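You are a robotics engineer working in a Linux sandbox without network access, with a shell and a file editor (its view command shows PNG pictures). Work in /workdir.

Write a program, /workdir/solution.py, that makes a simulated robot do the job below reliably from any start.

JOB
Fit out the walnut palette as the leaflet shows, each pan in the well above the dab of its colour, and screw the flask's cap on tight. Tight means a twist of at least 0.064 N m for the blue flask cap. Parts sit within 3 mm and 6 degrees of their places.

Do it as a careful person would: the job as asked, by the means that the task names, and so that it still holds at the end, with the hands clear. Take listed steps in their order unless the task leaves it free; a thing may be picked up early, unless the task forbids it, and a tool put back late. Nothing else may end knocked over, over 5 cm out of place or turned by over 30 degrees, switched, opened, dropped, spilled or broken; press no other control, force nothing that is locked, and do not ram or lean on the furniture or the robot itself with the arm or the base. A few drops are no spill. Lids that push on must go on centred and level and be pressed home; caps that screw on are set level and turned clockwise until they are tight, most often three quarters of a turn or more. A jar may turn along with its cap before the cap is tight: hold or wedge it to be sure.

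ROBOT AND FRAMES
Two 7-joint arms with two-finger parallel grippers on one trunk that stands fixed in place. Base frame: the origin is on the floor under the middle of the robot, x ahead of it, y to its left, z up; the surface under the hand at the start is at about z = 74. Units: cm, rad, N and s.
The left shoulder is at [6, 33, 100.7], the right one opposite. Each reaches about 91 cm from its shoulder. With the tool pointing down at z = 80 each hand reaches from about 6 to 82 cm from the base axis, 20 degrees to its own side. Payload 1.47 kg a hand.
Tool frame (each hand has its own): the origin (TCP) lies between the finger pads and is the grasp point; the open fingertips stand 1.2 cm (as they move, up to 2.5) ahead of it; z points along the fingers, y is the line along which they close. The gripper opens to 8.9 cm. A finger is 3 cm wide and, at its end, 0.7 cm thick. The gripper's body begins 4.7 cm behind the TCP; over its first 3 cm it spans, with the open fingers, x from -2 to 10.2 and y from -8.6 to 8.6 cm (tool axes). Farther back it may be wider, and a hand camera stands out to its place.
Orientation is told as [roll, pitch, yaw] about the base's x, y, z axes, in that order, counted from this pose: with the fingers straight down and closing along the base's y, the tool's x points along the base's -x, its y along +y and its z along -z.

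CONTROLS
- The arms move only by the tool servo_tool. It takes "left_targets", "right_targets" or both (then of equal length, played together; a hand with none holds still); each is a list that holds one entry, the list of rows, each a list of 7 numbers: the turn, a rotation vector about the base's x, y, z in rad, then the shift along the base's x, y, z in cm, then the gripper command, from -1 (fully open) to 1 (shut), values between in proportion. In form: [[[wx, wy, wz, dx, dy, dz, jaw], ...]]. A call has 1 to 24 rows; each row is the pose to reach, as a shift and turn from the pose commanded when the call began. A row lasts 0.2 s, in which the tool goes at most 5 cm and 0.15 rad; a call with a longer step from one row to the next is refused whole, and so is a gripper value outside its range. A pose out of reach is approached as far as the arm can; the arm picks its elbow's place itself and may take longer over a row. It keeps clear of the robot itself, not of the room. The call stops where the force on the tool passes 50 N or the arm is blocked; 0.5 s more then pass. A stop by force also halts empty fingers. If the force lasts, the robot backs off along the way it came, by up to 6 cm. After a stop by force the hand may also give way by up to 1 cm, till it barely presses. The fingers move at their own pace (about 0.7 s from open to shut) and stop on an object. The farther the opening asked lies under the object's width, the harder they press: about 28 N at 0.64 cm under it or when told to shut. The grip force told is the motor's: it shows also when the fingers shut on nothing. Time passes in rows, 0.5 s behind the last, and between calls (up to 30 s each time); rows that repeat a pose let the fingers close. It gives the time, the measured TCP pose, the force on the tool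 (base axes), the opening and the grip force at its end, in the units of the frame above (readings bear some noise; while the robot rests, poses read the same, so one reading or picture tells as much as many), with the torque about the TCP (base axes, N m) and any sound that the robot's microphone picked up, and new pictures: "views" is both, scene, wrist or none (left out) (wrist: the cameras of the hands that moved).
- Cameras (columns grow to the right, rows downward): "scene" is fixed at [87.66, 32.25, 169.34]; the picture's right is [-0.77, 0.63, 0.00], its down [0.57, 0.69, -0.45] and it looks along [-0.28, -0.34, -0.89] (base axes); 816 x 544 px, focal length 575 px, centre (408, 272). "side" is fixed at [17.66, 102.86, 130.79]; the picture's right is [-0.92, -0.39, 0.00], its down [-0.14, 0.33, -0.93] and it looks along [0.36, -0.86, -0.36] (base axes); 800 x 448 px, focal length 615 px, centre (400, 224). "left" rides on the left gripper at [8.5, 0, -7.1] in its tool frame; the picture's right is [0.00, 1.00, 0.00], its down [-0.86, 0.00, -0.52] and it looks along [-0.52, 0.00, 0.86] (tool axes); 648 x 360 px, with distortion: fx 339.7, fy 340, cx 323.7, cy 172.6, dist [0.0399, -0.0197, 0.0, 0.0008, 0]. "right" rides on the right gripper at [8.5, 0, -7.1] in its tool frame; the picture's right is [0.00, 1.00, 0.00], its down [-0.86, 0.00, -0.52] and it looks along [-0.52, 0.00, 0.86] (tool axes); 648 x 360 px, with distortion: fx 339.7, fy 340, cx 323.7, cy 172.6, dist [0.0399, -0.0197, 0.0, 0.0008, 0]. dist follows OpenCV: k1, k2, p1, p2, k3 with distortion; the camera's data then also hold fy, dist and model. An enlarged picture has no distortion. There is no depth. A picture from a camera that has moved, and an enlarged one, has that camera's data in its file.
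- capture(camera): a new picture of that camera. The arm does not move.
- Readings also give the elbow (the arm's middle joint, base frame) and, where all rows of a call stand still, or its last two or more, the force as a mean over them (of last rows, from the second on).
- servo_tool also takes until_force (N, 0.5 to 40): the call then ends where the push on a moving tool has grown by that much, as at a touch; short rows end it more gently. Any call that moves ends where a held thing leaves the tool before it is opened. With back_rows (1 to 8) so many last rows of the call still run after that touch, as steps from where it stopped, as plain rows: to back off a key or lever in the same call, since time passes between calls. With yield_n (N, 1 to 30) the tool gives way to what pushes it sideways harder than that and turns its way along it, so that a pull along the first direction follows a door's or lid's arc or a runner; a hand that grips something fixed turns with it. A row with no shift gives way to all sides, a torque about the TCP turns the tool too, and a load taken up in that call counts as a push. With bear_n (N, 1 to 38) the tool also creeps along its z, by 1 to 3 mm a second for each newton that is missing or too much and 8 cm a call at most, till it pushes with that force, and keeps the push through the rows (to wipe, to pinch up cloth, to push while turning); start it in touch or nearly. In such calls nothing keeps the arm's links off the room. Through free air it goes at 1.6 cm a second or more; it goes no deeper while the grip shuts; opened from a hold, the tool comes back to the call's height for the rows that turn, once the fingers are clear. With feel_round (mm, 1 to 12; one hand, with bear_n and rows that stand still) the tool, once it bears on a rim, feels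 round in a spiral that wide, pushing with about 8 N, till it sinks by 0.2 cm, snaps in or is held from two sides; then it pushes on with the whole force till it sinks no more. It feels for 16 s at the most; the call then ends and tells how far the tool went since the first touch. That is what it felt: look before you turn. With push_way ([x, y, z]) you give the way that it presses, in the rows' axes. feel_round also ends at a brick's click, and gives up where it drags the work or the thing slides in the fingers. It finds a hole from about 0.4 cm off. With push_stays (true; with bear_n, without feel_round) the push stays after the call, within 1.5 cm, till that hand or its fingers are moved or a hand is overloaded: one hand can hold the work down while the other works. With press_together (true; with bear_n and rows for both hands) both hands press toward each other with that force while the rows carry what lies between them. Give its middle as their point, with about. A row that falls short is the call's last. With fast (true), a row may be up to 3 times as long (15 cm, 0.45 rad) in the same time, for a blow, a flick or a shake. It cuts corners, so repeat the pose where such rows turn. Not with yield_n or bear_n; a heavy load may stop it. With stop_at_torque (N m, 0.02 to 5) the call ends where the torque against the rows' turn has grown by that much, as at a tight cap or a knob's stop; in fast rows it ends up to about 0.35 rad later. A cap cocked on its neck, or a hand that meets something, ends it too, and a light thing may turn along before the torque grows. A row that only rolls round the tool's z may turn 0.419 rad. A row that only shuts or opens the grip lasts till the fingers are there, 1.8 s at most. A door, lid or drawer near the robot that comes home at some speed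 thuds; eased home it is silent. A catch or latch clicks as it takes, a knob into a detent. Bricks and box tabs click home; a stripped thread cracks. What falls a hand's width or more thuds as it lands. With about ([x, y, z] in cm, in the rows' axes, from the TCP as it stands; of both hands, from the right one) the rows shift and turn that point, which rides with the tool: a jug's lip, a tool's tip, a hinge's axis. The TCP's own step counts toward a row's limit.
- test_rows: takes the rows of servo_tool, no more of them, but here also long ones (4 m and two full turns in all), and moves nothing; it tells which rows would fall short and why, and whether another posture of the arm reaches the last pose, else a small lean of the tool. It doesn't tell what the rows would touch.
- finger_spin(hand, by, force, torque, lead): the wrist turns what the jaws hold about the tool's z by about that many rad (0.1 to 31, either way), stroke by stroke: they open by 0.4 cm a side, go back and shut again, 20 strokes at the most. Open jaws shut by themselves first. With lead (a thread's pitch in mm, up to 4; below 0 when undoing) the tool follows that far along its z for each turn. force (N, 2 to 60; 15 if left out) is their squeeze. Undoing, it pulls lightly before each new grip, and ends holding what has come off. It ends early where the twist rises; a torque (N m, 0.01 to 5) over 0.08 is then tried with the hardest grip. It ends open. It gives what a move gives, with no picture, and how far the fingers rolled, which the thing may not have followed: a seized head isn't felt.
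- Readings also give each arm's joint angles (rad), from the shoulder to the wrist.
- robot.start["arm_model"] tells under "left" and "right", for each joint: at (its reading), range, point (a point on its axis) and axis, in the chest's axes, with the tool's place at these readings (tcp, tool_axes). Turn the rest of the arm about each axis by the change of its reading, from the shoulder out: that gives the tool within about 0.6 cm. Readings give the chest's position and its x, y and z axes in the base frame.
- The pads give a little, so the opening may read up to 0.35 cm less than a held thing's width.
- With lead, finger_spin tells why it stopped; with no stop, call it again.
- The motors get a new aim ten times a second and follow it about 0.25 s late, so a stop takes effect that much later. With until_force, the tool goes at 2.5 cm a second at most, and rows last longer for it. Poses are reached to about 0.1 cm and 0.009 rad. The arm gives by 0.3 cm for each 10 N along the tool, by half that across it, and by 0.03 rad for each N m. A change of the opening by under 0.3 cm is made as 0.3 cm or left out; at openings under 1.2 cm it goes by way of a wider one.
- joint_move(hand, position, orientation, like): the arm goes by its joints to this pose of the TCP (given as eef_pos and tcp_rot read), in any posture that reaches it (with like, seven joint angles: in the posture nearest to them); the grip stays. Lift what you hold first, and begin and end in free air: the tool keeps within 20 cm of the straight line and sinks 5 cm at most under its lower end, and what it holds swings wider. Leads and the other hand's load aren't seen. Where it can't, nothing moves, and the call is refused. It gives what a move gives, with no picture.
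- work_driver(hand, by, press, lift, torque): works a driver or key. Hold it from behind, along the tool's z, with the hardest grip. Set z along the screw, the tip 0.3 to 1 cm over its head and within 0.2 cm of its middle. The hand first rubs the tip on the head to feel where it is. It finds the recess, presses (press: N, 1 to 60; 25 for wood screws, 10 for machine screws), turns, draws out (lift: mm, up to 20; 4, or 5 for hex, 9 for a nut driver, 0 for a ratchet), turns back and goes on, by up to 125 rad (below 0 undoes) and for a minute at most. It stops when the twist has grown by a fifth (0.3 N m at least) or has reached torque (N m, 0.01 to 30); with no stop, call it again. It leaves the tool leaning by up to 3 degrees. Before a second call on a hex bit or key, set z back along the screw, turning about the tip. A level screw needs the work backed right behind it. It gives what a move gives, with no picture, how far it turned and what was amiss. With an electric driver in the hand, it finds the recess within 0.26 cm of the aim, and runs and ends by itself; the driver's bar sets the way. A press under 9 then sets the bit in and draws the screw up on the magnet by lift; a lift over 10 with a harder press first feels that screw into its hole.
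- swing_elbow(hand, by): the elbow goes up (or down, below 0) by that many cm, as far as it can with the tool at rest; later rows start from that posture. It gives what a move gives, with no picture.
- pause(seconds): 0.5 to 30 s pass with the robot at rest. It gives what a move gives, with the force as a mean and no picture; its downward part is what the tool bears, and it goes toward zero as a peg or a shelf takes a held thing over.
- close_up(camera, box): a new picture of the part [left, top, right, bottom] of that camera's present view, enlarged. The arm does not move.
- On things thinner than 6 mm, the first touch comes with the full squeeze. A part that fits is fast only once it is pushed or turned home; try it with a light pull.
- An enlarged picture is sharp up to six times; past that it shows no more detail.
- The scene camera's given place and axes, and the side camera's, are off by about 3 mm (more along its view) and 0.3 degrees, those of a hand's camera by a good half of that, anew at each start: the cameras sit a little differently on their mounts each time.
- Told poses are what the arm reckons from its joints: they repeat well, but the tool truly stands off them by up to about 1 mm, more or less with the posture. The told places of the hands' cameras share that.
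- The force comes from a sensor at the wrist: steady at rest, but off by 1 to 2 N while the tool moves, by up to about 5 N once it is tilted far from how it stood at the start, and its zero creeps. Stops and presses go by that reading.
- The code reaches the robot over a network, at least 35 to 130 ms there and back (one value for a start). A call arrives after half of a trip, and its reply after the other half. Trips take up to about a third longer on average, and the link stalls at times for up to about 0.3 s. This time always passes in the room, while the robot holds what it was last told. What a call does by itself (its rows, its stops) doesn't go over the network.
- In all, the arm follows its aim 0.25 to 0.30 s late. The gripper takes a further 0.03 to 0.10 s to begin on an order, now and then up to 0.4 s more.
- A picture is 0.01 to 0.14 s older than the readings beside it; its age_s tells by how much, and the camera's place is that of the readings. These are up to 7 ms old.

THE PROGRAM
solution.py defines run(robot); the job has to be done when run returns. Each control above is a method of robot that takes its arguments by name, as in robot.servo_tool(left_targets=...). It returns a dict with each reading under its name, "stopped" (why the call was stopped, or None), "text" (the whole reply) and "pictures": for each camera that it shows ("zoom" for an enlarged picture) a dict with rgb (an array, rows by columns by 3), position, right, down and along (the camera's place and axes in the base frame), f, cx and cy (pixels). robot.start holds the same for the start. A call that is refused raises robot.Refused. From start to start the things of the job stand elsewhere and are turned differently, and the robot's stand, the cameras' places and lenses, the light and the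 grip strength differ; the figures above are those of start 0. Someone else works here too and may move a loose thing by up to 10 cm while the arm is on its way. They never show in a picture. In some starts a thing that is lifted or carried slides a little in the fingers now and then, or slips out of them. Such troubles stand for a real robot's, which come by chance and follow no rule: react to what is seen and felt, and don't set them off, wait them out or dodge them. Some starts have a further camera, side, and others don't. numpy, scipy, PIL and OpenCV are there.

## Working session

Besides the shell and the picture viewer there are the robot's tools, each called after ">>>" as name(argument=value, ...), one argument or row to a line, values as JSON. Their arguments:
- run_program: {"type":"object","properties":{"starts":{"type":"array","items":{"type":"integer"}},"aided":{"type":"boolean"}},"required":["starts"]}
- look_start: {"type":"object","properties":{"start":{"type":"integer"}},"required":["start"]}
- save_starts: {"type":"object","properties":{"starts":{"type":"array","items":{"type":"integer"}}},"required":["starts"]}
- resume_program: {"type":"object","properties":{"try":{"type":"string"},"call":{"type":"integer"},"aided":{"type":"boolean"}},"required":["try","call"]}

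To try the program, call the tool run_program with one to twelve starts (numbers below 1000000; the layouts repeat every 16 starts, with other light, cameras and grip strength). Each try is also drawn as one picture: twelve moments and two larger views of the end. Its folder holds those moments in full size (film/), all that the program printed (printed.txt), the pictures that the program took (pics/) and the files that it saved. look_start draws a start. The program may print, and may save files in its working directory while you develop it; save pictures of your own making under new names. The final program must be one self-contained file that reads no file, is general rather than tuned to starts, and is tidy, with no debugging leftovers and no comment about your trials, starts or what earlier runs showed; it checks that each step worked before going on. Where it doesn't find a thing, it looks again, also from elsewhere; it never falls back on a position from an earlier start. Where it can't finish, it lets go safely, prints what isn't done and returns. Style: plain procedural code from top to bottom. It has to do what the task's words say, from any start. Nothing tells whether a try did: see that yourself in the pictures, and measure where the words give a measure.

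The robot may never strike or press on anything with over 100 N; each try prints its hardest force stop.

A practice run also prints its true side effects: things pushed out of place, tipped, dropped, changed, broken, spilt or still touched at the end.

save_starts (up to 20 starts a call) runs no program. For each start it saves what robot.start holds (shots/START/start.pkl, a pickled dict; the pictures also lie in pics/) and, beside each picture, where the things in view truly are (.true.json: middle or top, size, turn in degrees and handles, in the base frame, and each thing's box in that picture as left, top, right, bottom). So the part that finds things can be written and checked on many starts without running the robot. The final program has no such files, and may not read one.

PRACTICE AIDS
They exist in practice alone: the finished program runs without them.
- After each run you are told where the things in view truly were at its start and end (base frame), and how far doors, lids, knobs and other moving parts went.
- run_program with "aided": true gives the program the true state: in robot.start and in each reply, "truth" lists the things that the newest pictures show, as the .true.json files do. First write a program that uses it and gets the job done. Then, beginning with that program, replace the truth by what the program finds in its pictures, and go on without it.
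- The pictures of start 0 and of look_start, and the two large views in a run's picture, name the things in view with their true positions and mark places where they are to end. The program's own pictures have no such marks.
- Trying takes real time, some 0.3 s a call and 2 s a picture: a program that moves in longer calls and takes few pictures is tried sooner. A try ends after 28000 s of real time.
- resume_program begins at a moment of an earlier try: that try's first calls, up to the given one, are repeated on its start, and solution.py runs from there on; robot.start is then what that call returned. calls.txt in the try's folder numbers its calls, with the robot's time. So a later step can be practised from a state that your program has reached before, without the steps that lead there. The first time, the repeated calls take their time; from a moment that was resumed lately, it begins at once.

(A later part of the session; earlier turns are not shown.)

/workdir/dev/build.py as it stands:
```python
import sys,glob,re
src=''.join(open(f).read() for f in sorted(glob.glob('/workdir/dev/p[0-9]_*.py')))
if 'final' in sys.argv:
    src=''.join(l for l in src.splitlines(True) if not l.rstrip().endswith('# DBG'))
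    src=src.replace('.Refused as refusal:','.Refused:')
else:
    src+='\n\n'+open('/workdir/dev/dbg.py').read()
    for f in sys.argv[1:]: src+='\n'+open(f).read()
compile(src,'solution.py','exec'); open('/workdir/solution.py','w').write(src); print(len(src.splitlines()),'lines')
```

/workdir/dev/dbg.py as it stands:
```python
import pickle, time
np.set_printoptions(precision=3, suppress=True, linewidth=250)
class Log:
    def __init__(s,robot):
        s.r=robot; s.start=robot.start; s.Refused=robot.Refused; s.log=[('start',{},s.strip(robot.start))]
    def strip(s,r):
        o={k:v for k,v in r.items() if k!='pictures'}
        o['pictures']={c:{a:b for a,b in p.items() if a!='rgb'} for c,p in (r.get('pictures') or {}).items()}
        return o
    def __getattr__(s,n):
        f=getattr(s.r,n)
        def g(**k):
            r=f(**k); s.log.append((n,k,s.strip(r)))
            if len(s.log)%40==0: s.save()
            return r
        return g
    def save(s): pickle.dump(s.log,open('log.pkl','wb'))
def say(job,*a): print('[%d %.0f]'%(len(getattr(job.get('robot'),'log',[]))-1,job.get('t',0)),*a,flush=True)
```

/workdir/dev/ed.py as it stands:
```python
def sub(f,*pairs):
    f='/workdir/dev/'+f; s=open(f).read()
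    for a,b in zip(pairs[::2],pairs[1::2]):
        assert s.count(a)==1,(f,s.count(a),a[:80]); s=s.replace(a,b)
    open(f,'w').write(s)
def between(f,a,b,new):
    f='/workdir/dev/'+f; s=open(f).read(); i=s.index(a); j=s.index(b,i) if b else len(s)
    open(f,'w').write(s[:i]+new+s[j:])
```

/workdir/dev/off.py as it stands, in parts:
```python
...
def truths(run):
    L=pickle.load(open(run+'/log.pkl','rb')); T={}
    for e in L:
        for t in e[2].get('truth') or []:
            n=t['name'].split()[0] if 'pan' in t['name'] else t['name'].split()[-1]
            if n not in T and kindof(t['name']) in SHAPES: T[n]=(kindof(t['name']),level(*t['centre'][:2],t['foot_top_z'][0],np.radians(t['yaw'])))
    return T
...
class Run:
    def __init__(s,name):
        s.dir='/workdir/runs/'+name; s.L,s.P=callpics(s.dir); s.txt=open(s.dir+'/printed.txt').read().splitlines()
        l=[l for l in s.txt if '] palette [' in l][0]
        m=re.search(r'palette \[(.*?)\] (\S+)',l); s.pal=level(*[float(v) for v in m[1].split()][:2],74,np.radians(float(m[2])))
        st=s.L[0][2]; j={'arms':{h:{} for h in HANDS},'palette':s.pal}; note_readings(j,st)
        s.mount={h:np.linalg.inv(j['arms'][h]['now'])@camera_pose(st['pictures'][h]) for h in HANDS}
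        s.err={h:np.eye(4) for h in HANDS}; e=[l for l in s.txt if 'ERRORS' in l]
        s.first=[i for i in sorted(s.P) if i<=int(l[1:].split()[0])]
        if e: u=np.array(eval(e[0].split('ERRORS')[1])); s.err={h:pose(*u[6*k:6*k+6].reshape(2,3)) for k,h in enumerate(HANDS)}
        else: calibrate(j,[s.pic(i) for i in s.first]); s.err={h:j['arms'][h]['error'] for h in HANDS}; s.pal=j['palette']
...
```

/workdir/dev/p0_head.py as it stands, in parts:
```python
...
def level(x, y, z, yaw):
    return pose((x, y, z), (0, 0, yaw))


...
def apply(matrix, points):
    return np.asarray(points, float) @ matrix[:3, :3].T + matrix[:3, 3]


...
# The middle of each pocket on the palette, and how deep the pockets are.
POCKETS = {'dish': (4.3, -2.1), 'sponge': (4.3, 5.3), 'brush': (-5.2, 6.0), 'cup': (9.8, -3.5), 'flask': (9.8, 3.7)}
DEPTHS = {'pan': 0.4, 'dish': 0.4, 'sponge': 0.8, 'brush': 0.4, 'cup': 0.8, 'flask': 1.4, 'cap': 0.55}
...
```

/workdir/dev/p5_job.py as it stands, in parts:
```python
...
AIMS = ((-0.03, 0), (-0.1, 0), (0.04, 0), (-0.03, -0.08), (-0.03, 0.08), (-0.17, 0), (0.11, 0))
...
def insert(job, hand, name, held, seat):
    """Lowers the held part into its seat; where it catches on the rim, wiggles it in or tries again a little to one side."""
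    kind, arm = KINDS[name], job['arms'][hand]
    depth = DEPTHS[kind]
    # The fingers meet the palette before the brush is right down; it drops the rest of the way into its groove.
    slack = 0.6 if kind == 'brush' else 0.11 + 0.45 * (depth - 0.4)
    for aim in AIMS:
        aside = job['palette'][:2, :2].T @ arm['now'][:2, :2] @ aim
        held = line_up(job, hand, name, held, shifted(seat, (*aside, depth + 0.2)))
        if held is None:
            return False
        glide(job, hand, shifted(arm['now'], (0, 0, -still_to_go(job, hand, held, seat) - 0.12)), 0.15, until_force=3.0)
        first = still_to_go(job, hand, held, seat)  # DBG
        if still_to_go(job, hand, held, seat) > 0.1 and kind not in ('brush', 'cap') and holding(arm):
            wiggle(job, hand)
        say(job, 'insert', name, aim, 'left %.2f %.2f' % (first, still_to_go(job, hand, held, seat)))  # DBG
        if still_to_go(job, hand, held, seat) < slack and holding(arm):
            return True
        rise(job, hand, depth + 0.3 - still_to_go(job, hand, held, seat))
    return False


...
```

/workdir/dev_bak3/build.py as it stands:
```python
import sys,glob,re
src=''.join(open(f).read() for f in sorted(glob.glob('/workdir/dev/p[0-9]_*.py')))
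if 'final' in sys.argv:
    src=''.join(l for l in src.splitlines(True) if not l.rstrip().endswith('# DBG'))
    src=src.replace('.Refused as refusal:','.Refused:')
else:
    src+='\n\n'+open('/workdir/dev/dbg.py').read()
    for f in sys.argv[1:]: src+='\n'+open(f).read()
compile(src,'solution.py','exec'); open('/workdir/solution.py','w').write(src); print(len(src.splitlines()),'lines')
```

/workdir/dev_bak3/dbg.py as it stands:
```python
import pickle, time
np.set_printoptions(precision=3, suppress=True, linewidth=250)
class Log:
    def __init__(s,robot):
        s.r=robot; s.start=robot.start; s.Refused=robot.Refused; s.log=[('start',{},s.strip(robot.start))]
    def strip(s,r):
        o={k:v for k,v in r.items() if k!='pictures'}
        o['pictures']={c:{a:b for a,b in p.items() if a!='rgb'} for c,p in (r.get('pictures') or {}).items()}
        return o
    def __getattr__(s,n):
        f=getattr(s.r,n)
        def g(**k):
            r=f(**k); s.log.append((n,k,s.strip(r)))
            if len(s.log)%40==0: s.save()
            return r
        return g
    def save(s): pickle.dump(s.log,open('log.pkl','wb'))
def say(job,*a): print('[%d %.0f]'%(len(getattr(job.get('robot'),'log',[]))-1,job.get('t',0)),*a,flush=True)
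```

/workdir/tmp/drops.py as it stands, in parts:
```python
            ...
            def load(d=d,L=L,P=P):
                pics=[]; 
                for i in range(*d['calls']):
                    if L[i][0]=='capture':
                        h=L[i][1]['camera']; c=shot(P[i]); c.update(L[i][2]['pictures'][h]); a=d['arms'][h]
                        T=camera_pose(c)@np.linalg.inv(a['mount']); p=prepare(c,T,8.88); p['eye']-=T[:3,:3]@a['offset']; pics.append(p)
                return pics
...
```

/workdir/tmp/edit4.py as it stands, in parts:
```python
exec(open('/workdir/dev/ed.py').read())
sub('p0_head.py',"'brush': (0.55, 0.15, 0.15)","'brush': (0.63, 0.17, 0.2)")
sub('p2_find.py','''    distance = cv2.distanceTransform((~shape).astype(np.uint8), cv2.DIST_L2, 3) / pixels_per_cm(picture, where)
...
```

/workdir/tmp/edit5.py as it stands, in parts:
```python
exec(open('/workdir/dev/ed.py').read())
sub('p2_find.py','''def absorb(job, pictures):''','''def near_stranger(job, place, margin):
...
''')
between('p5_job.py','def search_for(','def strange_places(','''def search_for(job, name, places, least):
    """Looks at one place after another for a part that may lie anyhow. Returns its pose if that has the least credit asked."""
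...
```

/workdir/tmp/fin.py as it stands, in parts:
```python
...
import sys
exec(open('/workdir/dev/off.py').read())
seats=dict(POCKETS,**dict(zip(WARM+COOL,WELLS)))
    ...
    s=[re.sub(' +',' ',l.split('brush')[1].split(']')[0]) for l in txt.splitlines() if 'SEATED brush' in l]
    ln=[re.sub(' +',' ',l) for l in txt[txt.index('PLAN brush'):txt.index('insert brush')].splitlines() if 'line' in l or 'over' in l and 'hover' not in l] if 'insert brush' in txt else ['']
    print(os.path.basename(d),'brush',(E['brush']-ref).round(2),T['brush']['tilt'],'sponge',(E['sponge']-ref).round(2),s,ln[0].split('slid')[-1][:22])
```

```bash
cd /workdir && cat > tmp/e9.py <<'EOF'
import sys
exec(open('/workdir/dev/off.py').read())
for s in ('018_start33','018_start45','018_start41','016_start12','018_start43'):
    d='/workdir/runs/'+s; L=pickle.load(open(d+'/log.pkl','rb')); txt=open(d+'/printed.txt').read().splitlines()
    i0=int([l for l in txt if 'PLAN brush' in l][-1][1:].split()[0]); last=None; P=None
    print(s)
    for l in txt:
        if l.startswith('[') and i0<=int(l[1:].split()[0])<i0+26: print('   ',re.sub(' +',' ',l)[:150])
    for i,e in enumerate(L):
        for t in e[2].get('truth') or []:
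            if 'palette' in t['name']: P=level(*t['centre'][:2],74,np.radians(t['yaw']))
        for t in e[2].get('truth') or []:
            if 'brush' in t['name'] and i>i0+12 and t['centre']!=last:
                last=t['centre']; print(i,apply(np.linalg.inv(P),t['centre']),t['tilt'])
EOF
python3 tmp/e9.py
```

```text
018_start33
    [415 670] SEATED purple [0.032 0.019 0.049] [-0.004 -0.014 -0.004] [0.779 3. ]
    [415 670] SEATED pink [-0.045 0.06 0.095] [-0.016 0.012 -0.004] [0.769 3. ]
    [415 670] SEATED red [0.024 0.046 0.114] [ 0.001 -0.009 -0.007] [0.738 3. ]
    [415 670] SEATED orange [-0.01 0.037 0.06 ] [-0.019 -0.028 -0.006] [0.769 3. ]
    [415 670] SEATED yellow [-0.017 0.055 0.064] [-0.005 -0.011 -0.001] [0.772 2.475]
    [415 670] SEATED black [ 0.049 -0.062 0.049] [-0.009 -0.01 -0.004] [0.707 3. ]
    [415 670] SEATED brown [ 0.067 0.005 -0.083] [0. 0.001 0.003] [0.746 3. ]
    [415 670] SEATED blue [-0.017 -0.018 0.07 ] [-0.012 0.012 0.003] [0.745 3. ]
    [415 670] SEATED teal [ 0.015 -0.003 0.079] [-0.008 -0.007 -0.001] [0.736 3. ]
    [415 670] SEATED green [-0.059 -0.014 0.055] [-0.004 -0.001 -0.002] [0.731 2.5 ]
    [415 670] SEATED dish [-0.034 0.014 0.027] [ 0.003 -0.004 0.001] [0.816 3. ]
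    [415 670] SEATED sponge [ 0.049 -0.009 0.023] [-0.001 0.002 0. ] [0.865 0.819 0.798 0.727 0.717 3. ]
    [415 670] PLAN brush right final cost 0.21 [ 68.936 -35.03 ] [ 48.442 -23.106] lean 0.01 0.01 w 1.1
    [419 680] hover brush right merit 0.70 moved [ 0.17 -0.322 -0.001] [-0.035 0.702 -0.024 1.419 0.017 1.021 0.976]
    [423 687] closed 1.10 28.1 [-0.01 -0.041 -0.059]
    [424 688] carry z 85.2 gap 1.30
    [427 692] over brush True [0.964 0.317] [-0. 0.012 0.041] [0.714] slid [ 0.085 0.009 0. 0. -0. -0.007]
    [430 696] line [ 0.118 0.064 -0.086] [ 0.004 -0.009 0.012] held [-1.544 0.027 2.689] [0.766] [0.941 0.159] 74.07
    [433 697] line [-0.015 -0.053 0.007] [-0.002 0.004 -0.001] held [-1.555 0.01 2.689] [0.764] [0.913 0.151] 74.11
    [435 700] insert brush (-0.03, 0) left 0.15 0.15
    [439 704] SEATED brush [-0.152 0.026 0.029] [-0. -0.059 -0.004] [0.757 1. ]
    [439 704] PLAN cup right final cost 1.37 [ 75.877 -48.615] [ 33.351 -13.772] lean 0.20 0.20 w 3.8
428 [-5.098  5.89   3.   ] 1
431 [-4.995  6.088  2.9  ] 1
435 [-4.895  6.086  2.5  ] 1
436 [-4.996  5.988  2.1  ] 0
437 [-4.996  5.988  2.2  ] 0
018_start45
    [382 604] SEATED purple [-0.003 0.05 0.133] [-0.001 -0.008 0.001] [0.737 3. ]
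    [382 604] SEATED pink [-0.006 0.045 0.094] [-0.004 -0.003 -0. ] [0.781 3. ]
    [382 604] SEATED red [-0.007 0.01 0.117] [ 0.001 0.006 -0.013] [0.783 3. ]
    [382 604] SEATED orange [0.025 0.006 0.1 ] [ 0.001 -0.003 -0.009] [0.791 3. ]
    [382 604] SEATED yellow [-0.034 0.055 0.019] [-0.008 -0.004 -0.004] [0.788 2.535]
    [382 604] SEATED black [ 0.039 -0.025 0.002] [-0.001 -0.006 0.004] [0.654 3. ]
    [382 604] SEATED brown [ 0.068 -0.022 -0.062] [ 0.01 -0.001 -0.002] [0.695 3. ]
    [382 604] SEATED blue [-0.011 0.034 0.055] [ 0. 0. -0.009] [0.772 3. ]
    [382 604] SEATED teal [-0.027 0.034 0.074] [-0.012 -0.014 -0.003] [0.767 3. ]
    [382 604] SEATED green [-0.027 -0.042 0.086] [-0.003 -0.004 -0. ] [0.732 2.384]
    [382 604] SEATED dish [-0.026 -0.036 0.022] [ 0.001 -0.002 -0. ] [0.8 3. ]
    [382 604] SEATED sponge [-0.03 0.03 0. ] [-0.001 -0.009 0.001] [0.877 0.813 0.842 0.698 0.681 3. ]
    [382 604] PLAN brush right final cost 0.22 [ 56.925 -34.732] [ 65.136 -18.478] lean 0.01 0.01 w 1.1
    [386 612] hover brush right merit 0.68 moved [-0.228 -0.348 -0.002] [-0.019 0.33 0.007 2.011 0.002 0.803 -0.777]
    [390 619] closed 1.12 28.1 [-0.002 -0.017 -0.009]
    [391 620] carry z 82.2 gap 1.30
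    [394 623] over brush True [0.89 0.267] [ 0.131 -0.12 -0.01 ] [0.804] slid [-0.024 0.042 -0. -0. -0. -0.002]
    [397 626] line [ 0.269 -0.01 -0.04 ] [ 0.002 -0.006 0.004] held [-1.483 0.049 2.689] [0.8] [0.93 0.165] 74.02
    [400 627] line [ 0.002 -0.031 0.031] [-0.003 0.005 0.005] held [-1.48 0.048 2.689] [0.792] [0.95 0.164] 74.02
    [402 630] insert brush (-0.03, 0) left 0.15 0.15
    [406 633] SEATED brush [-0.135 -0.006 0.01 ] [ 0. -0.031 -0.016] [0.771 1. ]
    [406 633] PLAN cup right final cost 0.58 [ 29.899 -35.077] [51.336 -7.262] lean 0.01 0.01 w 3.8
395 [-5.37  5.99  2.8 ] 1
398 [-5.072  6.027  2.8  ] 1
401 [-5.06   5.928  2.8  ] 0
402 [-5.06   5.928  2.4  ] 0
403 [-5.06   5.928  2.1  ] 0
404 [-5.06   5.928  2.2  ] 0
018_start41
    [385 613] SEATED purple [-0.006 0.016 0.09 ] [ 0.003 0. -0.002] [0.783 3. ]
    [385 613] SEATED pink [-0.066 0.02 0.078] [-0.001 -0.01 -0.002] [0.762 3. ]
    [385 613] SEATED red [-0.111 0.038 0.017] [ 0.009 0.004 -0.004] [0.765 3. ]
    [385 613] SEATED orange [-0.05 -0.079 0.004] [-0.005 0.007 -0.006] [0.723 3. ]
    [385 613] SEATED yellow [-0.054 -0.07 -0.008] [ 0.009 0.006 -0.012] [0.691 3. ]
    [385 613] SEATED black [-0.014 -0.007 -0.023] [-0.003 0.004 0.001] [0.672 3. ]
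    [385 613] SEATED brown [-0.001 0.102 -0.097] [-0.01 -0.005 0.004] [0.79 3. ]
    [385 613] SEATED blue [-0.119 0.074 -0.047] [-0.004 0.008 0.004] [0.806 3. ]
    [385 613] SEATED teal [-0.109 0.12 -0.038] [-0.007 0.013 -0.001] [0.79 3. ]
    [385 613] SEATED green [ 0.019 0.102 -0.066] [-0.014 0.011 -0.032] [0.728 3. ]
    [385 613] SEATED dish [0.007 0.001 0.019] [-0.003 -0.011 0.002] [0.884 3. ]
    [385 613] SEATED sponge [ 0.02 -0.032 0.006] [-0.006 -0.001 -0.001] [0.892 0.843 0.817 0.766 0.761 3. ]
    [385 613] PLAN brush right final cost 0.30 [ 67.973 -17.027] [62.018 -1.474] lean 0.01 0.01 w 1.1
    [389 620] hover brush right merit 0.73 moved [-0.01 -0.091 0. ] [ 0.243 0.712 -0.016 1.403 0.005 1.03 1.562]
    [393 627] closed 1.12 25.9 [-0.025 0.001 0.021]
    [394 628] carry z 82.2 gap 1.30
    [398 635] over brush True [0.955 0.249] [ 0.019 -0.14 -0.017] [0.867] slid [ 0.063 0.006 -0. 0. 0. 0.002]
    [401 638] line [ 0.02 -0.032 -0.082] [ 0.001 -0.001 -0.002] held [-1.559 0.011 2.689] [0.865] [0.948 0.156] 73.98
    [403 641] insert brush (-0.03, 0) left 0.16 0.16
    [407 645] SEATED brush [0.032 0.039 0.023] [-0. -0.027 -0.008] [0.797 1. ]
    [407 645] PLAN cup right final cost 0.59 [ 68.648 -41.429] [ 52.823 -16.789] lean 0.01 0.01 w 3.8
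398 [-5.196  5.992  6.   ] 0
399 [-5.094  6.09   2.8  ] 0
402 [-5.094  6.09   2.7  ] 0
403 [-5.094  6.09   2.3  ] 0
404 [-5.094  6.09   2.1  ] 0
405 [-5.094  6.09   2.2  ] 0
447 [-4.996  5.988  2.2  ] 0
016_start12
    [469 761] SEATED purple [ 0.086 -0.059 0.057] [-0.013 0.014 -0.003] [0.752 3. ]
    [469 761] SEATED pink [ 0.11 -0.086 -0.004] [-0.002 0.01 -0.004] [0.709 3. ]
    [469 761] SEATED red [ 0.097 -0.081 -0.057] [-0.006 0.006 0.002] [0.725 3. ]
    [469 761] SEATED orange [0.054 0.005 0.108] [-0.007 0.006 -0.006] [0.771 3. ]
    [469 761] SEATED yellow [ 0.027 -0.006 0.1 ] [-0.001 0.019 0.002] [0.78 2.86]
    [469 761] SEATED black [-0.104 0.038 -0.039] [ 0.008 0.011 -0.009] [0.678 3. ]
    [469 761] SEATED brown [ 0.12 -0.037 -0.004] [0. 0.005 0. ] [0.688 3. ]
    [469 761] SEATED blue [ 0.096 -0.042 -0.01 ] [ 0. 0.006 -0.005] [0.723 3. ]
    [469 761] SEATED teal [ 0.051 0.08 -0.081] [-0.015 0.023 -0.008] [0.764 3. ]
    [469 761] SEATED green [0.008 0.091 0.097] [-0.006 0.004 0.005] [0.749 3. ]
    [469 761] SEATED dish [-0.001 -0.025 0.036] [0.004 0.021 0.001] [0.822 3. ]
    [469 761] SEATED sponge [-0.024 -0.055 0.039] [-0.01 -0.002 -0.003] [0.891 0.824 0.844 0.57 0.756 3. ]
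    [469 761] PLAN brush right final cost 1.26 [ 73.286 -13.048] [50.319 2.84 ] lean 0.20 0.01 w 1.1
    [474 776] hover brush right merit 0.64 moved [ 0.015 0.061 -0.001] [ 0.326 0.763 -0.049 1.367 -0.068 0.831 2.039]
    [478 783] closed 1.18 23.7 [0.003 0.013 0.052]
    [479 784] carry z 82.2 gap 1.30
    [482 790] over brush True [0.939 0.254] [-0.118 -0.142 0.01 ] [0.823] slid [-0.095 0.005 -0. 0. 0.001 -0. ]
    [485 792] line [-0.005 -0.005 -0.055] [ 0.003 -0.003 0.005] held [-1.419 0.016 2.69 ] [0.834] [0.932 0.166] 74.01
    [487 796] insert brush (-0.03, 0) left 0.30 0.30
    [491 800] SEATED brush [0.043 0.044 0.01 ] [-0. -0.019 0.003] [0.792 1. ]
    [491 800] PLAN cup right final cost 0.57 [ 35.835 -18.856] [32.456 1.846] lean 0.01 0.01 w 3.8
482 [-5.3   6.03  5.9 ] 12
483 [-4.996  5.94   2.6  ] 12
484 [-4.996  5.94   2.7  ] 12
486 [-4.939  6.022  2.7  ] 12
487 [-5.078  5.997  2.2  ] 11
488 [-5.078  5.997  2.1  ] 0
489 [-5.078  5.997  2.2  ] 0
532 [-5.078  5.997  2.2  ] 0
018_start43
    [367 570] SEATED purple [-0.012 0.042 0.024] [ 0.01 -0.004 -0.015] [0.835 3. ]
    [367 570] SEATED pink [-0.044 -0.014 0.054] [ 0.009 -0.008 -0.003] [0.839 3. ]
    [367 570] SEATED red [-0.045 0.036 0.023] [ 0.007 0.018 -0.001] [0.83 3. ]
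    [367 570] SEATED orange [-0. 0.032 0.108] [ 0.01 -0.003 0.01 ] [0.821 3. ]
    [367 570] SEATED yellow [0.007 0.005 0.064] [ 0.003 -0.006 -0.001] [0.818 2.485]
    [367 570] SEATED black [-0.02 0.009 -0.048] [-0.001 -0.014 -0.011] [0.776 3. ]
    [367 570] SEATED brown [-0.012 0.052 0.002] [0.005 0.009 0.001] [0.799 3. ]
    [367 570] SEATED blue [-0.027 -0.028 0.047] [ 0.008 0.017 -0.001] [0.823 3. ]
    [367 570] SEATED teal [-0.018 0.011 0.076] [-0.007 0.005 0.016] [0.808 3. ]
    [367 570] SEATED green [ 0.056 -0.022 0.115] [ 0.003 -0.014 0.005] [0.802 2.97 ]
    [367 570] SEATED dish [ 0.027 0.026 -0.016] [ 0.001 -0.003 0.001] [0.849 3. ]
    [367 570] SEATED sponge [-0.042 0.064 0.013] [ 0.002 -0.003 0.003] [0.868 0.812 0.775 0.724 0.721 3. ]
    [367 570] PLAN brush right final cost 1.50 [ 80.216 -25.449] [42.512 9.546] lean 0.20 0.01 w 1.1
    [372 584] hover brush right merit 0.82 moved [0.058 0.122 0.003] [0.075 0.983 0.01 0.977 0.133 1.025 0.853]
    [376 592] closed 1.16 28.0 [ 0.074 -0.066 -0.008]
    [377 592] carry z 82.2 gap 1.30
    [380 599] over brush True [0.947 0.2 ] [0.074 0.17 0.063] [0.895] slid [ 0.025 -0.001 -0. -0. -0. 0.001]
    [383 601] line [-0.015 -0.046 -0.112] [ 0.005 -0.003 -0.004] held [ 1.534 -0. 2.69 ] [0.892] [0.959 0.136] 74.07
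    [385 604] insert brush (-0.03, 0) left 0.18 0.18
    [389 607] SEATED brush [-0.094 0.05 0.003] [-0. 0.008 0. ] [0.88 0.947]
    [389 607] PLAN cup right final cost 0.58 [ 70.454 -13.039] [59.098 3.111] lean 0.01 0.01 w 3.8
380 [-5.353  5.92   5.9  ] 11
381 [-5.336  6.018  2.8  ] 11
384 [-5.435  6.035  2.6  ] 11
385 [-5.336  6.018  2.2  ] 9
386 [-5.336  6.018  2.1  ] 0
387 [-5.336  6.018  2.2  ] 0
```

```bash
cd /workdir && cat > tmp/fix.py <<'EOF'
exec(open('/workdir/dev/ed.py').read())
sub('p5_job.py', "    for aim in AIMS:\n", "    for aim in AIMS * (3 if kind == 'cap' else 1):\n")
sub('p0_head.py', "'brush': (-5.2, 6.0)", "'brush': (-5.24, 6.0)")
EOF
python3 tmp/fix.py && python3 dev/build.py dev/exp2.py
```

```text
1759 lines
```

>>> run_program(
  starts=[47,53,59,50,57,61],
  aided=true,
)

```text
start 47: the program ran to its end; ended at 1748 s after 1023 calls; force stops 0; side effects: none; picture: runs/022_start47/film.png
truly, at the start (base frame, cm): walnut palette middle [47.8, -10.8, 75.0], turned 164.0 degrees; yellow whole pan middle [58.0, 26.4, 74.6], turned 73.0 degrees; orange whole pan middle [48.4, 8.6, 74.6], turned -157.0 degrees; red whole pan middle [54.2, 4.9, 74.6], turned 88.0 degrees; pink whole pan middle [60.4, 18.3, 74.6], turned -129.0 degrees; purple whole pan middle [68.6, -2.6, 74.6], turned -125.0 degrees; green whole pan middle [75.8, 8.4, 74.6], turned -125.0 degrees; teal whole pan middle [35.9, 18.2, 74.6], turned 123.0 degrees; blue whole pan middle [65.7, -14.7, 74.6], turned -145.0 degrees; brown whole pan middle [43.9, 6.0, 74.6], turned -29.0 degrees; black whole pan middle [61.7, 8.4, 74.6], turned -120.0 degrees; china mixing dish middle [71.8, -10.3, 74.7], turned -6.0 degrees; blotting sponge middle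 [47.5, -38.0, 75.1], turned -89.0 degrees; steel water cup middle [69.7, -32.7, 75.6], turned 163.0 degrees; water flask middle [65.7, -24.7, 77.2], turned 176.0 degrees; travel brush middle [64.3, -49.8, 74.6], turned -33.0 degrees
truly, at the end (base frame, cm): walnut palette middle [47.5, -10.8, 75.0], turned 163.0 degrees; yellow whole pan middle [56.9, -14.9, 76.2], turned -17.0 degrees; orange whole pan middle [54.5, -14.2, 76.2], turned 163.0 degrees; red whole pan middle [52.1, -13.5, 76.2], turned -17.0 degrees; pink whole pan middle [49.7, -12.8, 76.2], turned 163.0 degrees; purple whole pan middle [47.3, -12.1, 76.2], turned 164.0 degrees; green whole pan middle [58.5, -9.4, 76.2], turned 163.0 degrees; teal whole pan middle [56.1, -8.7, 76.2], turned 163.0 degrees; blue whole pan middle [53.8, -8.0, 76.2], turned 163.0 degrees; brown whole pan middle [51.4, -7.3, 76.2], turned -17.0 degrees; black whole pan middle [49.0, -6.6, 76.2], turned 163.0 degrees; china mixing dish middle [44.0, -7.6, 76.3], turned -17.0 degrees; blotting sponge middle [41.8, -14.7, 76.3], turned -17.0 degrees; steel water cup middle [39.1, -4.7, 76.8], turned 55.0 degrees; water flask middle [37.0, -11.5, 77.8], turned 164.0 degrees; travel brush middle [50.7, -18.1, 76.2], turned 165.0 degrees

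start 53: the program ran to its end; ended at 668 s after 302 calls; force stops 0; side effects: none; picture: runs/022_start53/film.png
truly, at the start (base frame, cm): walnut palette middle [45.4, 5.8, 75.0], turned 37.0 degrees; yellow whole pan middle [61.8, 25.4, 74.6], turned -177.0 degrees; orange whole pan middle [58.7, 36.2, 74.6], turned 4.0 degrees; red whole pan middle [60.3, 43.9, 74.6], turned -33.0 degrees; pink whole pan middle [56.9, 28.0, 74.6], turned 74.0 degrees; purple whole pan middle [70.2, 17.0, 74.6], turned 27.0 degrees; green whole pan middle [71.4, 8.1, 74.6], turned 86.0 degrees; teal whole pan middle [76.2, 37.5, 74.6], turned -149.0 degrees; blue whole pan middle [39.6, 26.0, 74.6], turned 114.0 degrees; brown whole pan middle [70.8, 36.4, 74.6], turned 160.0 degrees; black whole pan middle [44.7, 23.4, 74.6], turned 144.0 degrees; china mixing dish middle [44.4, -23.1, 74.7], turned -48.0 degrees; blotting sponge middle [55.2, -27.7, 75.1], turned -101.0 degrees; steel water cup middle [66.5, -5.8, 75.6], turned -166.0 degrees; water flask middle [61.8, -32.7, 77.2], turned 80.0 degrees; travel brush middle [76.4, -27.8, 74.6], turned -65.0 degrees
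truly, at the end (base frame, cm): walnut palette middle [45.4, 5.8, 75.0], turned 37.0 degrees; yellow whole pan middle [61.8, 25.4, 74.6], turned -177.0 degrees; orange whole pan middle [51.1, 15.5, 75.5], turned -137.0 degrees; red whole pan middle [40.5, 3.7, 76.2], turned -143.0 degrees; pink whole pan middle [42.5, 5.2, 76.2], turned 37.0 degrees; purple whole pan middle [44.5, 6.7, 76.2], turned 37.0 degrees; green whole pan middle [71.4, 8.1, 74.6], turned 86.0 degrees; teal whole pan middle [76.2, 37.5, 74.6], turned -149.0 degrees; blue whole pan middle [39.6, 26.0, 74.6], turned 114.0 degrees; brown whole pan middle [70.8, 36.4, 74.6], turned 160.0 degrees; black whole pan middle [44.7, 23.4, 74.6], turned 144.0 degrees; china mixing dish middle [44.4, -23.1, 74.7], turned -48.0 degrees; blotting sponge middle [55.2, -27.7, 75.1], turned -101.0 degrees; steel water cup middle [66.5, -5.8, 75.6], turned -166.0 degrees; water flask middle [61.8, -32.7, 77.2], turned 80.0 degrees; travel brush middle [76.4, -27.8, 74.6], turned -65.0 degrees

start 59: the program ran to its end; ended at 1170 s after 696 calls; force stops 0; side effects: none; picture: runs/022_start59/film.png
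truly, at the start (base frame, cm): walnut palette middle [48.8, 4.6, 75.0], turned 10.0 degrees; yellow whole pan middle [57.7, 19.4, 74.6], turned 118.0 degrees; orange whole pan middle [67.5, -0.2, 74.6], turned 135.0 degrees; red whole pan middle [41.4, 27.9, 74.6], turned 95.0 degrees; pink whole pan middle [57.7, 28.1, 74.6], turned 91.0 degrees; purple whole pan middle [42.2, 42.5, 74.6], turned 40.0 degrees; green whole pan middle [69.5, 6.7, 74.6], turned -134.0 degrees; teal whole pan middle [63.1, 19.0, 74.6], turned 96.0 degrees; blue whole pan middle [38.3, 32.9, 74.6], turned 25.0 degrees; brown whole pan middle [59.5, 35.6, 74.6], turned -66.0 degrees; black whole pan middle [74.8, 10.6, 74.6], turned 153.0 degrees; china mixing dish middle [52.7, -31.0, 74.7], turned 83.0 degrees; blotting sponge middle [68.5, -25.4, 75.1], turned -57.0 degrees; steel water cup middle [70.7, -13.2, 75.6], turned -2.0 degrees; water flask middle [50.1, -12.7, 77.2], turned -28.0 degrees; travel brush middle [80.2, -25.4, 74.6], turned -48.0 degrees
truly, at the end (base frame, cm): walnut palette middle [48.8, 4.7, 75.0], turned 10.0 degrees; yellow whole pan middle [38.5, 4.1, 76.2], turned -170.0 degrees; orange whole pan middle [41.0, 4.6, 76.2], turned -170.0 degrees; red whole pan middle [43.5, 5.0, 76.2], turned 10.0 degrees; pink whole pan middle [45.9, 5.5, 76.2], turned 10.0 degrees; purple whole pan middle [48.4, 6.0, 76.2], turned 10.0 degrees; green whole pan middle [39.5, -1.5, 76.2], turned -170.0 degrees; teal whole pan middle [42.0, -1.1, 76.2], turned 10.0 degrees; blue whole pan middle [44.5, -0.7, 76.2], turned 11.0 degrees; brown whole pan middle [46.9, -0.2, 76.2], turned -170.0 degrees; black whole pan middle [49.4, 0.2, 76.2], turned -170.0 degrees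; china mixing dish middle [53.4, 3.4, 76.3], turned -170.0 degrees; blotting sponge middle [52.1, 10.7, 76.3], turned 10.0 degrees; steel water cup middle [59.1, 3.0, 76.8], turned 19.0 degrees; water flask middle [57.8, 10.1, 77.8], turned -169.0 degrees; travel brush middle [42.5, 9.6, 76.2], turned 10.0 degrees

start 50: the program ran to its end; ended at 1438 s after 846 calls; force stops 0; side effects: none; picture: runs/022_start50/film.png
truly, at the start (base frame, cm): walnut palette middle [62.5, -6.6, 75.0], turned -93.0 degrees; yellow whole pan middle [46.0, 18.6, 74.6], turned 129.0 degrees; orange whole pan middle [48.8, 4.7, 74.6], turned 43.0 degrees; red whole pan middle [61.1, 14.8, 74.6], turned -158.0 degrees; pink whole pan middle [82.2, 9.2, 74.6], turned 84.0 degrees; purple whole pan middle [54.0, 10.7, 74.6], turned -20.0 degrees; green whole pan middle [55.6, 29.8, 74.6], turned 60.0 degrees; teal whole pan middle [54.5, 19.3, 74.6], turned -5.0 degrees; blue whole pan middle [73.2, 21.5, 74.6], turned 68.0 degrees; brown whole pan middle [63.4, 20.1, 74.6], turned -96.0 degrees; black whole pan middle [49.3, -8.2, 74.6], turned 29.0 degrees; china mixing dish middle [35.0, -22.8, 74.7], turned -44.0 degrees; blotting sponge middle [74.0, -26.4, 75.1], turned -144.0 degrees; steel water cup middle [61.0, -44.8, 75.6], turned -72.0 degrees; water flask middle [62.2, -34.6, 77.2], turned -118.0 degrees; travel brush middle [61.0, -24.2, 74.6], turned 13.0 degrees
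truly, at the end (base frame, cm): walnut palette middle [62.5, -6.6, 75.0], turned -93.0 degrees; yellow whole pan middle [64.3, 3.5, 76.2], turned 87.0 degrees; orange whole pan middle [64.2, 1.0, 76.2], turned 87.0 degrees; red whole pan middle [64.1, -1.5, 76.2], turned -93.0 degrees; pink whole pan middle [64.0, -4.0, 76.2], turned -93.0 degrees; purple whole pan middle [63.8, -6.5, 76.2], turned -93.0 degrees; green whole pan middle [58.6, 3.8, 76.2], turned 87.0 degrees; teal whole pan middle [58.5, 1.3, 76.2], turned -93.0 degrees; blue whole pan middle [58.3, -1.2, 76.2], turned 87.0 degrees; brown whole pan middle [58.2, -3.7, 76.2], turned -93.0 degrees; black whole pan middle [58.0, -6.2, 76.2], turned 86.0 degrees; china mixing dish middle [60.2, -10.8, 76.3], turned -93.0 degrees; blotting sponge middle [67.6, -11.3, 76.3], turned -93.0 degrees; steel water cup middle [58.5, -16.2, 76.8], turned -71.0 degrees; water flask middle [65.7, -16.6, 77.8], turned 88.0 degrees; travel brush middle [68.7, -1.6, 76.2], turned -93.0 degrees

start 57: the program ran to its end; ended at 2255 s after 1154 calls; force stops 0; side effects: none; picture: runs/022_start57/film.png
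truly, at the start (base frame, cm): walnut palette middle [56.0, -6.7, 75.0], turned -89.0 degrees; yellow whole pan middle [69.2, 6.1, 74.6], turned -18.0 degrees; orange whole pan middle [57.8, 10.8, 74.6], turned 46.0 degrees; red whole pan middle [57.9, 22.2, 74.6], turned 40.0 degrees; pink whole pan middle [50.2, 34.0, 74.6], turned -150.0 degrees; purple whole pan middle [32.3, 15.5, 74.6], turned 99.0 degrees; green whole pan middle [48.4, 15.4, 74.6], turned -156.0 degrees; teal whole pan middle [42.3, 14.4, 74.6], turned 124.0 degrees; blue whole pan middle [38.4, 20.6, 74.6], turned -150.0 degrees; brown whole pan middle [35.6, -6.7, 74.6], turned -100.0 degrees; black whole pan middle [43.3, -2.2, 74.6], turned 116.0 degrees; china mixing dish middle [57.9, -30.0, 74.7], turned -162.0 degrees; blotting sponge middle [77.0, -28.0, 75.1], turned -157.0 degrees; steel water cup middle [68.6, -41.2, 75.6], turned -142.0 degrees; water flask middle [40.7, -28.3, 77.2], turned -129.0 degrees; travel brush middle [67.9, -16.9, 74.6], turned 103.0 degrees
truly, at the end (base frame, cm): walnut palette middle [56.0, -6.7, 75.0], turned -89.0 degrees; yellow whole pan middle [57.2, 3.5, 76.2], turned -89.0 degrees; orange whole pan middle [57.1, 1.0, 76.2], turned 91.0 degrees; red whole pan middle [57.2, -1.5, 76.2], turned 91.0 degrees; pink whole pan middle [57.2, -4.0, 76.2], turned 91.0 degrees; purple whole pan middle [57.3, -6.5, 76.2], turned -89.0 degrees; green whole pan middle [51.3, 3.4, 76.2], turned -89.0 degrees; teal whole pan middle [51.4, 0.9, 76.2], turned 91.0 degrees; blue whole pan middle [51.4, -1.6, 76.2], turned -89.0 degrees; brown whole pan middle [51.4, -4.1, 76.2], turned -89.0 degrees; black whole pan middle [51.5, -6.6, 76.2], turned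 91.0 degrees; china mixing dish middle [53.9, -11.1, 76.3], turned 91.0 degrees; blotting sponge middle [61.4, -10.9, 76.3], turned -89.0 degrees; steel water cup middle [52.7, -16.6, 76.8], turned -98.0 degrees; water flask middle [59.8, -16.4, 77.8], turned -88.0 degrees; travel brush middle [61.9, -1.3, 76.2], turned -89.0 degrees

start 61: the program ran to its end; ended at 1593 s after 969 calls; force stops 0; side effects: none; picture: runs/022_start61/film.png
truly, at the start (base frame, cm): walnut palette middle [60.6, -11.9, 75.0], turned 173.0 degrees; yellow whole pan middle [37.0, 16.7, 74.6], turned 33.0 degrees; orange whole pan middle [64.6, 12.9, 74.6], turned -79.0 degrees; red whole pan middle [68.0, 5.1, 74.6], turned 83.0 degrees; pink whole pan middle [60.1, 1.4, 74.6], turned -118.0 degrees; purple whole pan middle [50.7, 11.3, 74.6], turned 28.0 degrees; green whole pan middle [47.9, -27.2, 74.6], turned -106.0 degrees; teal whole pan middle [56.3, 16.4, 74.6], turned 90.0 degrees; blue whole pan middle [75.3, 11.6, 74.6], turned -119.0 degrees; brown whole pan middle [43.7, -0.2, 74.6], turned 95.0 degrees; black whole pan middle [31.6, 3.8, 74.6], turned -31.0 degrees; china mixing dish middle [37.5, -19.9, 74.7], turned -14.0 degrees; blotting sponge middle [58.1, -50.5, 75.1], turned 70.0 degrees; steel water cup middle [29.9, -35.2, 75.6], turned 40.0 degrees; water flask middle [49.5, -55.3, 77.2], turned 49.0 degrees; travel brush middle [56.6, -35.0, 74.6], turned -136.0 degrees
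truly, at the end (base frame, cm): walnut palette middle [60.6, -11.9, 75.0], turned 173.0 degrees; yellow whole pan middle [70.6, -14.5, 76.2], turned -8.0 degrees; orange whole pan middle [68.1, -14.1, 76.2], turned 173.0 degrees; red whole pan middle [65.6, -13.9, 76.2], turned -7.0 degrees; pink whole pan middle [63.1, -13.6, 76.2], turned -7.0 degrees; purple whole pan middle [60.7, -13.2, 76.2], turned -7.0 degrees; green whole pan middle [71.3, -8.7, 76.2], turned 173.0 degrees; teal whole pan middle [68.8, -8.4, 76.2], turned -7.0 degrees; blue whole pan middle [66.4, -8.1, 76.2], turned 173.0 degrees; brown whole pan middle [63.9, -7.8, 76.2], turned -8.0 degrees; black whole pan middle [61.4, -7.4, 76.2], turned -7.0 degrees; china mixing dish middle [56.6, -9.3, 76.3], turned -7.0 degrees; blotting sponge middle [55.6, -16.6, 76.3], turned 173.0 degrees; steel water cup middle [51.4, -7.2, 76.8], turned -131.0 degrees; water flask middle [50.4, -14.3, 77.8], turned 173.0 degrees; travel brush middle [65.0, -18.5, 76.2], turned 173.0 degrees
```

```bash
cd /workdir && python3 tmp/summ.py 022 120 | grep -v 'FALLEN.*score \(1\.\|0.9\)' | grep -v 'FAILED.*False'
```

```text
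== 022_start47
  tries spo8 cap8 relays 1
   [213 366] DROP blue [56.04 -8.76 81.69]
   [237 403] PLAN blue left RESCUE cost 1.31 [ 58.06 -10.99] [62. 0.] lean 0.01 0.01 w 1.9
   [323 576] stop left row 10 (left hand): the held thing left the tool;  [50.57 -0.69 81.54] [56.81 -8.72 81.56] [ 0.59 0.
   [458 792] DROP sponge [ 46.45 -33.79 81.89]
   [480 822] PLAN sponge right RESCUE cost 3.58 [ 48.07 -37.98 ] [ 46.65 -36. ] lean 0.25 1.00 w 4.0
   [523 902] stop right row 1 (right hand): the held thing left the tool;  [ 46.74 -35.72 78.42] [ 46.72 -35.73 78.46] [-0.
   [590 983] FAILED sponge True
   [689 1147] DROP cup [44.53 -9.43 86.52]
   [713 1184] FALLEN cup 4 score 0.83 at [ 47.76 -12.20 78.46] up [ 0.00 -0.02 1. ] on palette [-0.79 1.25 4.40] from [44.5
   [713 1184] PLAN cup left RESCUE cost 1.61 [ 47.74 -12.23] [50. 3.] lean 0.02 0.01 w 3.8
   [797 1352] DROP flask [ 43.55 -14.49 84.35]
   [821 1388] FALLEN flask 4 score 0.72 at [ 43.74 -14.24 78.69] up [-0.95 0.29 -0.06] on palette [2.48 4.38 4.62] from [ 4
   [821 1388] PLAN flask right RESCUE cost 6.92 [ 45.52 -16.88] [ 38. -24.74] lean 0.57 0.90 w 4.4
   [907 1564] DROP cap [ 60.47 -35.19 86.36]
   [1003 1713 fingers rolled: 12.043 | strokes: 6 | stopped: the twist at the wrist rose to th
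   All parts are in and the cap is tight.
== 022_start50
  tries cap5 relays 0
   [53 108] PLAN pink left RESCUE cost 3.89 [82.44 9.26] [53. 12.] lean 0.50 0.50 w 1.9
   [65 144] DROP pink [54.56 12.99 84.21]
   [89 177] FALLEN pink 4 score 0.80 at [56.27 11.21 74.78] up [ 0.03 -0.01 0.99] on palette [-17.46 -7.26 0.82] from [54.6
   [112 243] SEATED pink [0.06 0.03 0. ] [0.00 0.02 0.00] [0.49 1. ]
   [177 358] no grip [-0.08 0.00 0.02]
   [200 391] FALLEN orange 4 score 0.88 at [52.31 12.16 74.59 ] up [0. 0. 1.] on palette [-18.09 -11.26 0.57] from [48.54 4
   [391 675] DROP dish [ 39.18 -20.86 81.42]
   [450 764] SEATED yellow [-0.05 0.06 -0.00] [-0.00 -0.00 -0.01] [0.59 3. ]
   [485 817] SEATED yellow [-0.07 0.06 -0.01] [-0.00 -0.00 -0.00] [0.58 3. ]
   [509 851] SEATED brush [-0.12 0.01 0.03] [ 0. 0.06 -0.00] [0.90 0.82]
   [522 870] DROP cup [ 59.58 -30.4 86.48]
   [544 898] FALLEN cup 4 score 0.74 at [ 60.60 -36.92 75.88] up [-0. 1. -0.] on palette [30.32 -0.13 1.81] from [ 59.58 -3
   [544 898] PLAN cup right RESCUE cost 9.77 [ 59.29 -36.00] [ 57.13 -34.86] lean 0.01 0.01 w 3.2
   [578 971] FALLEN cup 4 score 0.81 at [ 57.36 -37.48 75.89] up [-0. 1. 0.] on palette [31.05 -3.45 1.81] from [ 55.67 -35
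   [578 971] PLAN cup right RESCUE cost 3.15 [ 58.52 -36.38] [ 55.96 -36. ] lean 0.50 1.05 w 3.8
   [648 1099] SEATED yellow [-0.06 0.06 -0.00] [-0.00 -0.01 -0.00] [0.59 3. ]
   [660 1117] DROP flask [ 64.98 -23.43 83.39]
   [680 1142] FALLEN flask 4 score 0.89 at [ 77.14 -20.15 75.38] up [-1. -0.00 -0.01] on palette [12.71 15.38 1.30] from [ 
   [680 1142] PLAN flask right RESCUE cost 4.50 [ 77.83 -17.02] [ 62.04 -27. ] lean 0.50 1.10 w 4.4
   [761 1276] DROP cap [ 60.3 -21.41 86.29]
   [786 1310] hover cap right merit 0.46 moved [-0.09 0.02 0. ] [ 0.19 0.
   [828 1408 fingers rolled: 14.469 | strokes: 7 | stopped: the twist at the wrist rose to th
   [845 1431] SEATED yellow [-0.04 0.06 -0.00] [-0.00 -0.00 -0.00] [0.60 3. ]
   All parts are in and the cap is tight.
== 022_start53
  tries  relays 0
   [116 197] no grip [-0.00 -0.03 0.09]
   [148 252] DROP orange [46.56 11.01 81.51]
   [172 288] FALLEN orange 4 score 0.65 at [51.18 15.50 75.65] up [1. 0.00 0.01] on palette [10.37 4.31 1.60] from [46.56 1
   [194 347] FALLEN orange 4 score 0.59 at [51.24 15.48 75.58 ] up [-1. 0. 0.] on palette [10.37 4.26 1.54] from [46.56 29.
   [216 406] FALLEN orange 4 score 0.67 at [51.20 15.52 75.60] up [-1. 0. -0.] on palette [10.38 4.31 1.54] from [51.24 15.
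   [237 462] FALLEN orange 4 score 0.31 at [38.55 2.11 75.72] up [ 0. -0. 1.] on palette [-7.69 1.17 1.72] from [46.56 -6.9
   [258 518] FALLEN orange 4 score 0.30 at [38.37 2.41 75.67] up [-0. 0. -1.] on palette [-7.70 1.39 1.65] from [30.56 11.0
   [278 574] FALLEN orange 4 score 0.76 at [51.11 15.60 75.59] up [-1. 0. -0.] on palette [10.37 4.31 1.54] from [62.56 11.
   [300 634] FALLEN orange 4 score 0.64 at [51.24 15.49 75.59] up [ 1. -0. -0.] on palette [10.37 4.31 1.54] from [51.11 15
   Not done: orange, yellow, black, brown, blue, teal, green, dish, sponge, brush, cup, flask, cap
== 022_start57
  tries cap2 relays 1
   [65 142] DROP purple [55.62 -4.93 81.52]
   [88 174] FALLEN purple 4 score 0.72 at [51.90 -1.29 77.00] up [-0.98 0.19 -0.05] on palette [-5.55 -4.13 2.84] from [55.
   [88 174] PLAN purple left RESCUE cost 5.18 [51.89 -0.70] [40.79 6.20] lean 0.19 1.10 w 3.0
   [124 268] FALLEN purple 4 score 0.79 at [40.92 5.99 74.59] up [ 0. 0. -1.] on palette [-12.90 -14.89 0.52] from [40.76 6
   [124 268] PLAN purple left RESCUE cost 11.98 [40.92 5.99 ] [40.58 6.41] lean 0.50 1.05 w 1.9
   [159 357] FALLEN purple 4 score 0.74 at [40.85 6.21 75.59] up [-0.00 1. -0.00] on palette [-13.09 -14.96 1.53] from [40.
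   [159 357] PLAN purple left RESCUE cost 3.28 [40.43 6.63 ] [40.80 6.19] lean 0.02 1.10 w 1.9
   [289 605] no grip [-0.02 0.03 -0.02]
   [503 935] DROP dish [ 53.97 -11.02 81.44]
   [527 971] PLAN dish right RESCUE cost 1.52 [ 54.81 -14.18] [38. -9.] lean 0.01 0.01 w 4.0
   [686 1233] DROP cup [ 61.87 -30.93 82.49]
   [757 1337] DROP flask [ 53.57 -20.29 85.19]
   [781 1373] FALLEN flask 4 score 0.60 at [ 46.41 -29.60 75.20] up [ 1. -0. 0.] on palette [22.85 -9.99 1.07] from [ 53.57
   [803 1433] FALLEN flask 4 score 0.32 at [52.16 -9.98 78.24] up [-1. 0. -0.] on palette [ 3.22 -4.03 4.20] from [ 46.41 -
   [825 1493] FALLEN flask 4 score 0.28 at [50.94 -2.00 78.11] up [-1. 0. -0.] on palette [-4.72 -5.03 3.99] from [53.57 -2
   [845 1548] FALLEN flask 4 score 0.66 at [ 46.31 -29.48 75.20] up [-1. 0. 0.] on palette [ 22.81 -10.03 1.14] from [ 53.5
   [867 1613] FALLEN flask 4 score 0.38 at [ 46.39 -29.78 75.20] up [1. 0. 0.] on palette [ 22.90 -10.11 1.17] from [ 46.31
   [889 1674] FALLEN flask 4 score 0.42 at [ 47.09 -30.00 75.2 ] up [-1. 0. -0.] on palette [23.18 -9.33 1.19] from [ 37.57
   [909 1730] FALLEN flask 4 score 0.34 at [ 46.60 -30.74 75.25] up [-1. -0. -0.] on palette [24.06 -9.72 1.23] from [ 47.0
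   [929 1789] FALLEN flask 4 score 0.36 at [ 46.68 -30.71 75.39] up [-0.99 0.04 -0.00] on palette [23.97 -9.66 1.31] from [
   [929 1789] PLAN flask right RESCUE cost 4.49 [ 47.03 -32.6 ] [ 43.77 -27. ] lean 0.50 1.00 w 4.4
   [964 1884] PLAN flask left RESCUE cost 10.96 [ 43.77 -26.94] [ 40.80 -27. ] lean 0.50 1.05 w 2.4
   [999 1954] PLAN flask right RESCUE cost 4.82 [ 40.88 -26.93] [ 41. -26.45] lean 0.50 0.90 w 2.4
   [1083 2100] DROP cap [ 52.59 -29.07 86.35]
   [1134 2221 fingers rolled: 12.531 | strokes: 7 | stopped: the twist at the wrist rose to th
   All parts are in and the cap is tight.
== 022_start59
  tries  relays 0
   [167 284] DROP black [57.51 3.76 81.75]
   [333 535] DROP dish [ 53.09 -11.67 85.51]
   [442 711] DROP brush [60.83 -8.43 82.16]
   [544 865] PLAN flask left RESCUE cost 5.30 [ 49.16 -10.69] [ 49.94 -12. ] lean 1.00 0.55 w 4.4
   [556 899] DROP flask [ 47.94 -11.32 81.17]
   [631 1018] DROP cap [56.79 -2.16 86.26]
   [676 1142 fingers rolled: 12.165 | strokes: 7 | stopped: the twist at the wrist rose to th
   All parts are in and the cap is tight.
== 022_start61
  tries yel8 relays 2
   [69 131] DROP pink [61.08 -2.64 81.49]
   [93 168] PLAN pink left RESCUE cost 12.09 [62.35 -1.02 ] [58.41 3. ] lean 1.00 0.40 w 3.0
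   [129 236] FALLEN pink 4 score 0.88 at [58.73 2.86 74.97] up [-1. -0.01 0.01] on palette [ 3.65 -14.49 0.97] from [57.94 
   [129 236] PLAN pink right RESCUE cost 3.55 [58.14 2.86] [58.81 3.18] lean 0.02 1.10 w 3.0
   [344 578] FAILED yellow True
   [570 916] DROP sponge [ 57.43 -42.09 81.91]
   [592 945] PLAN sponge right RESCUE cost 3.61 [ 54.47 -45.31] [ 46.71 -33. ] lean 0.50 0.80 w 4.0
   [695 1113] DROP cup [ 46.88 -12.91 82.47]
   [719 1147] FALLEN cup 4 score 0.89 at [ 44.73 -16.08 75.60] up [-0. -0. 1.] on palette [15.17 6.06 1.48] from [ 46.88 -1
   [719 1147] PLAN cup left RESCUE cost 1.37 [ 44.73 -16.08] [ 41. -15.] lean 0.01 0.01 w 3.8
   [800 1277] DROP flask [ 49.96 -31.69 84.19]
   [822 1305] FALLEN flask 4 score 0.87 at [ 58.23 -25.95 75.20] up [-1. 0. 0.] on palette [ 0.50 14.16 1.24] from [ 49.96 
   [822 1305] PLAN flask right RESCUE cost 4.38 [ 59.37 -22.96] [ 55.93 -27. ] lean 0.50 1.05 w 4.4
   [904 1442] DROP cap [ 47.79 -18.25 86.18]
   [951 1564 fingers rolled: 12.392 | strokes: 6 | stopped: the twist at the wrist rose to th
   All parts are in and the cap is tight.
```

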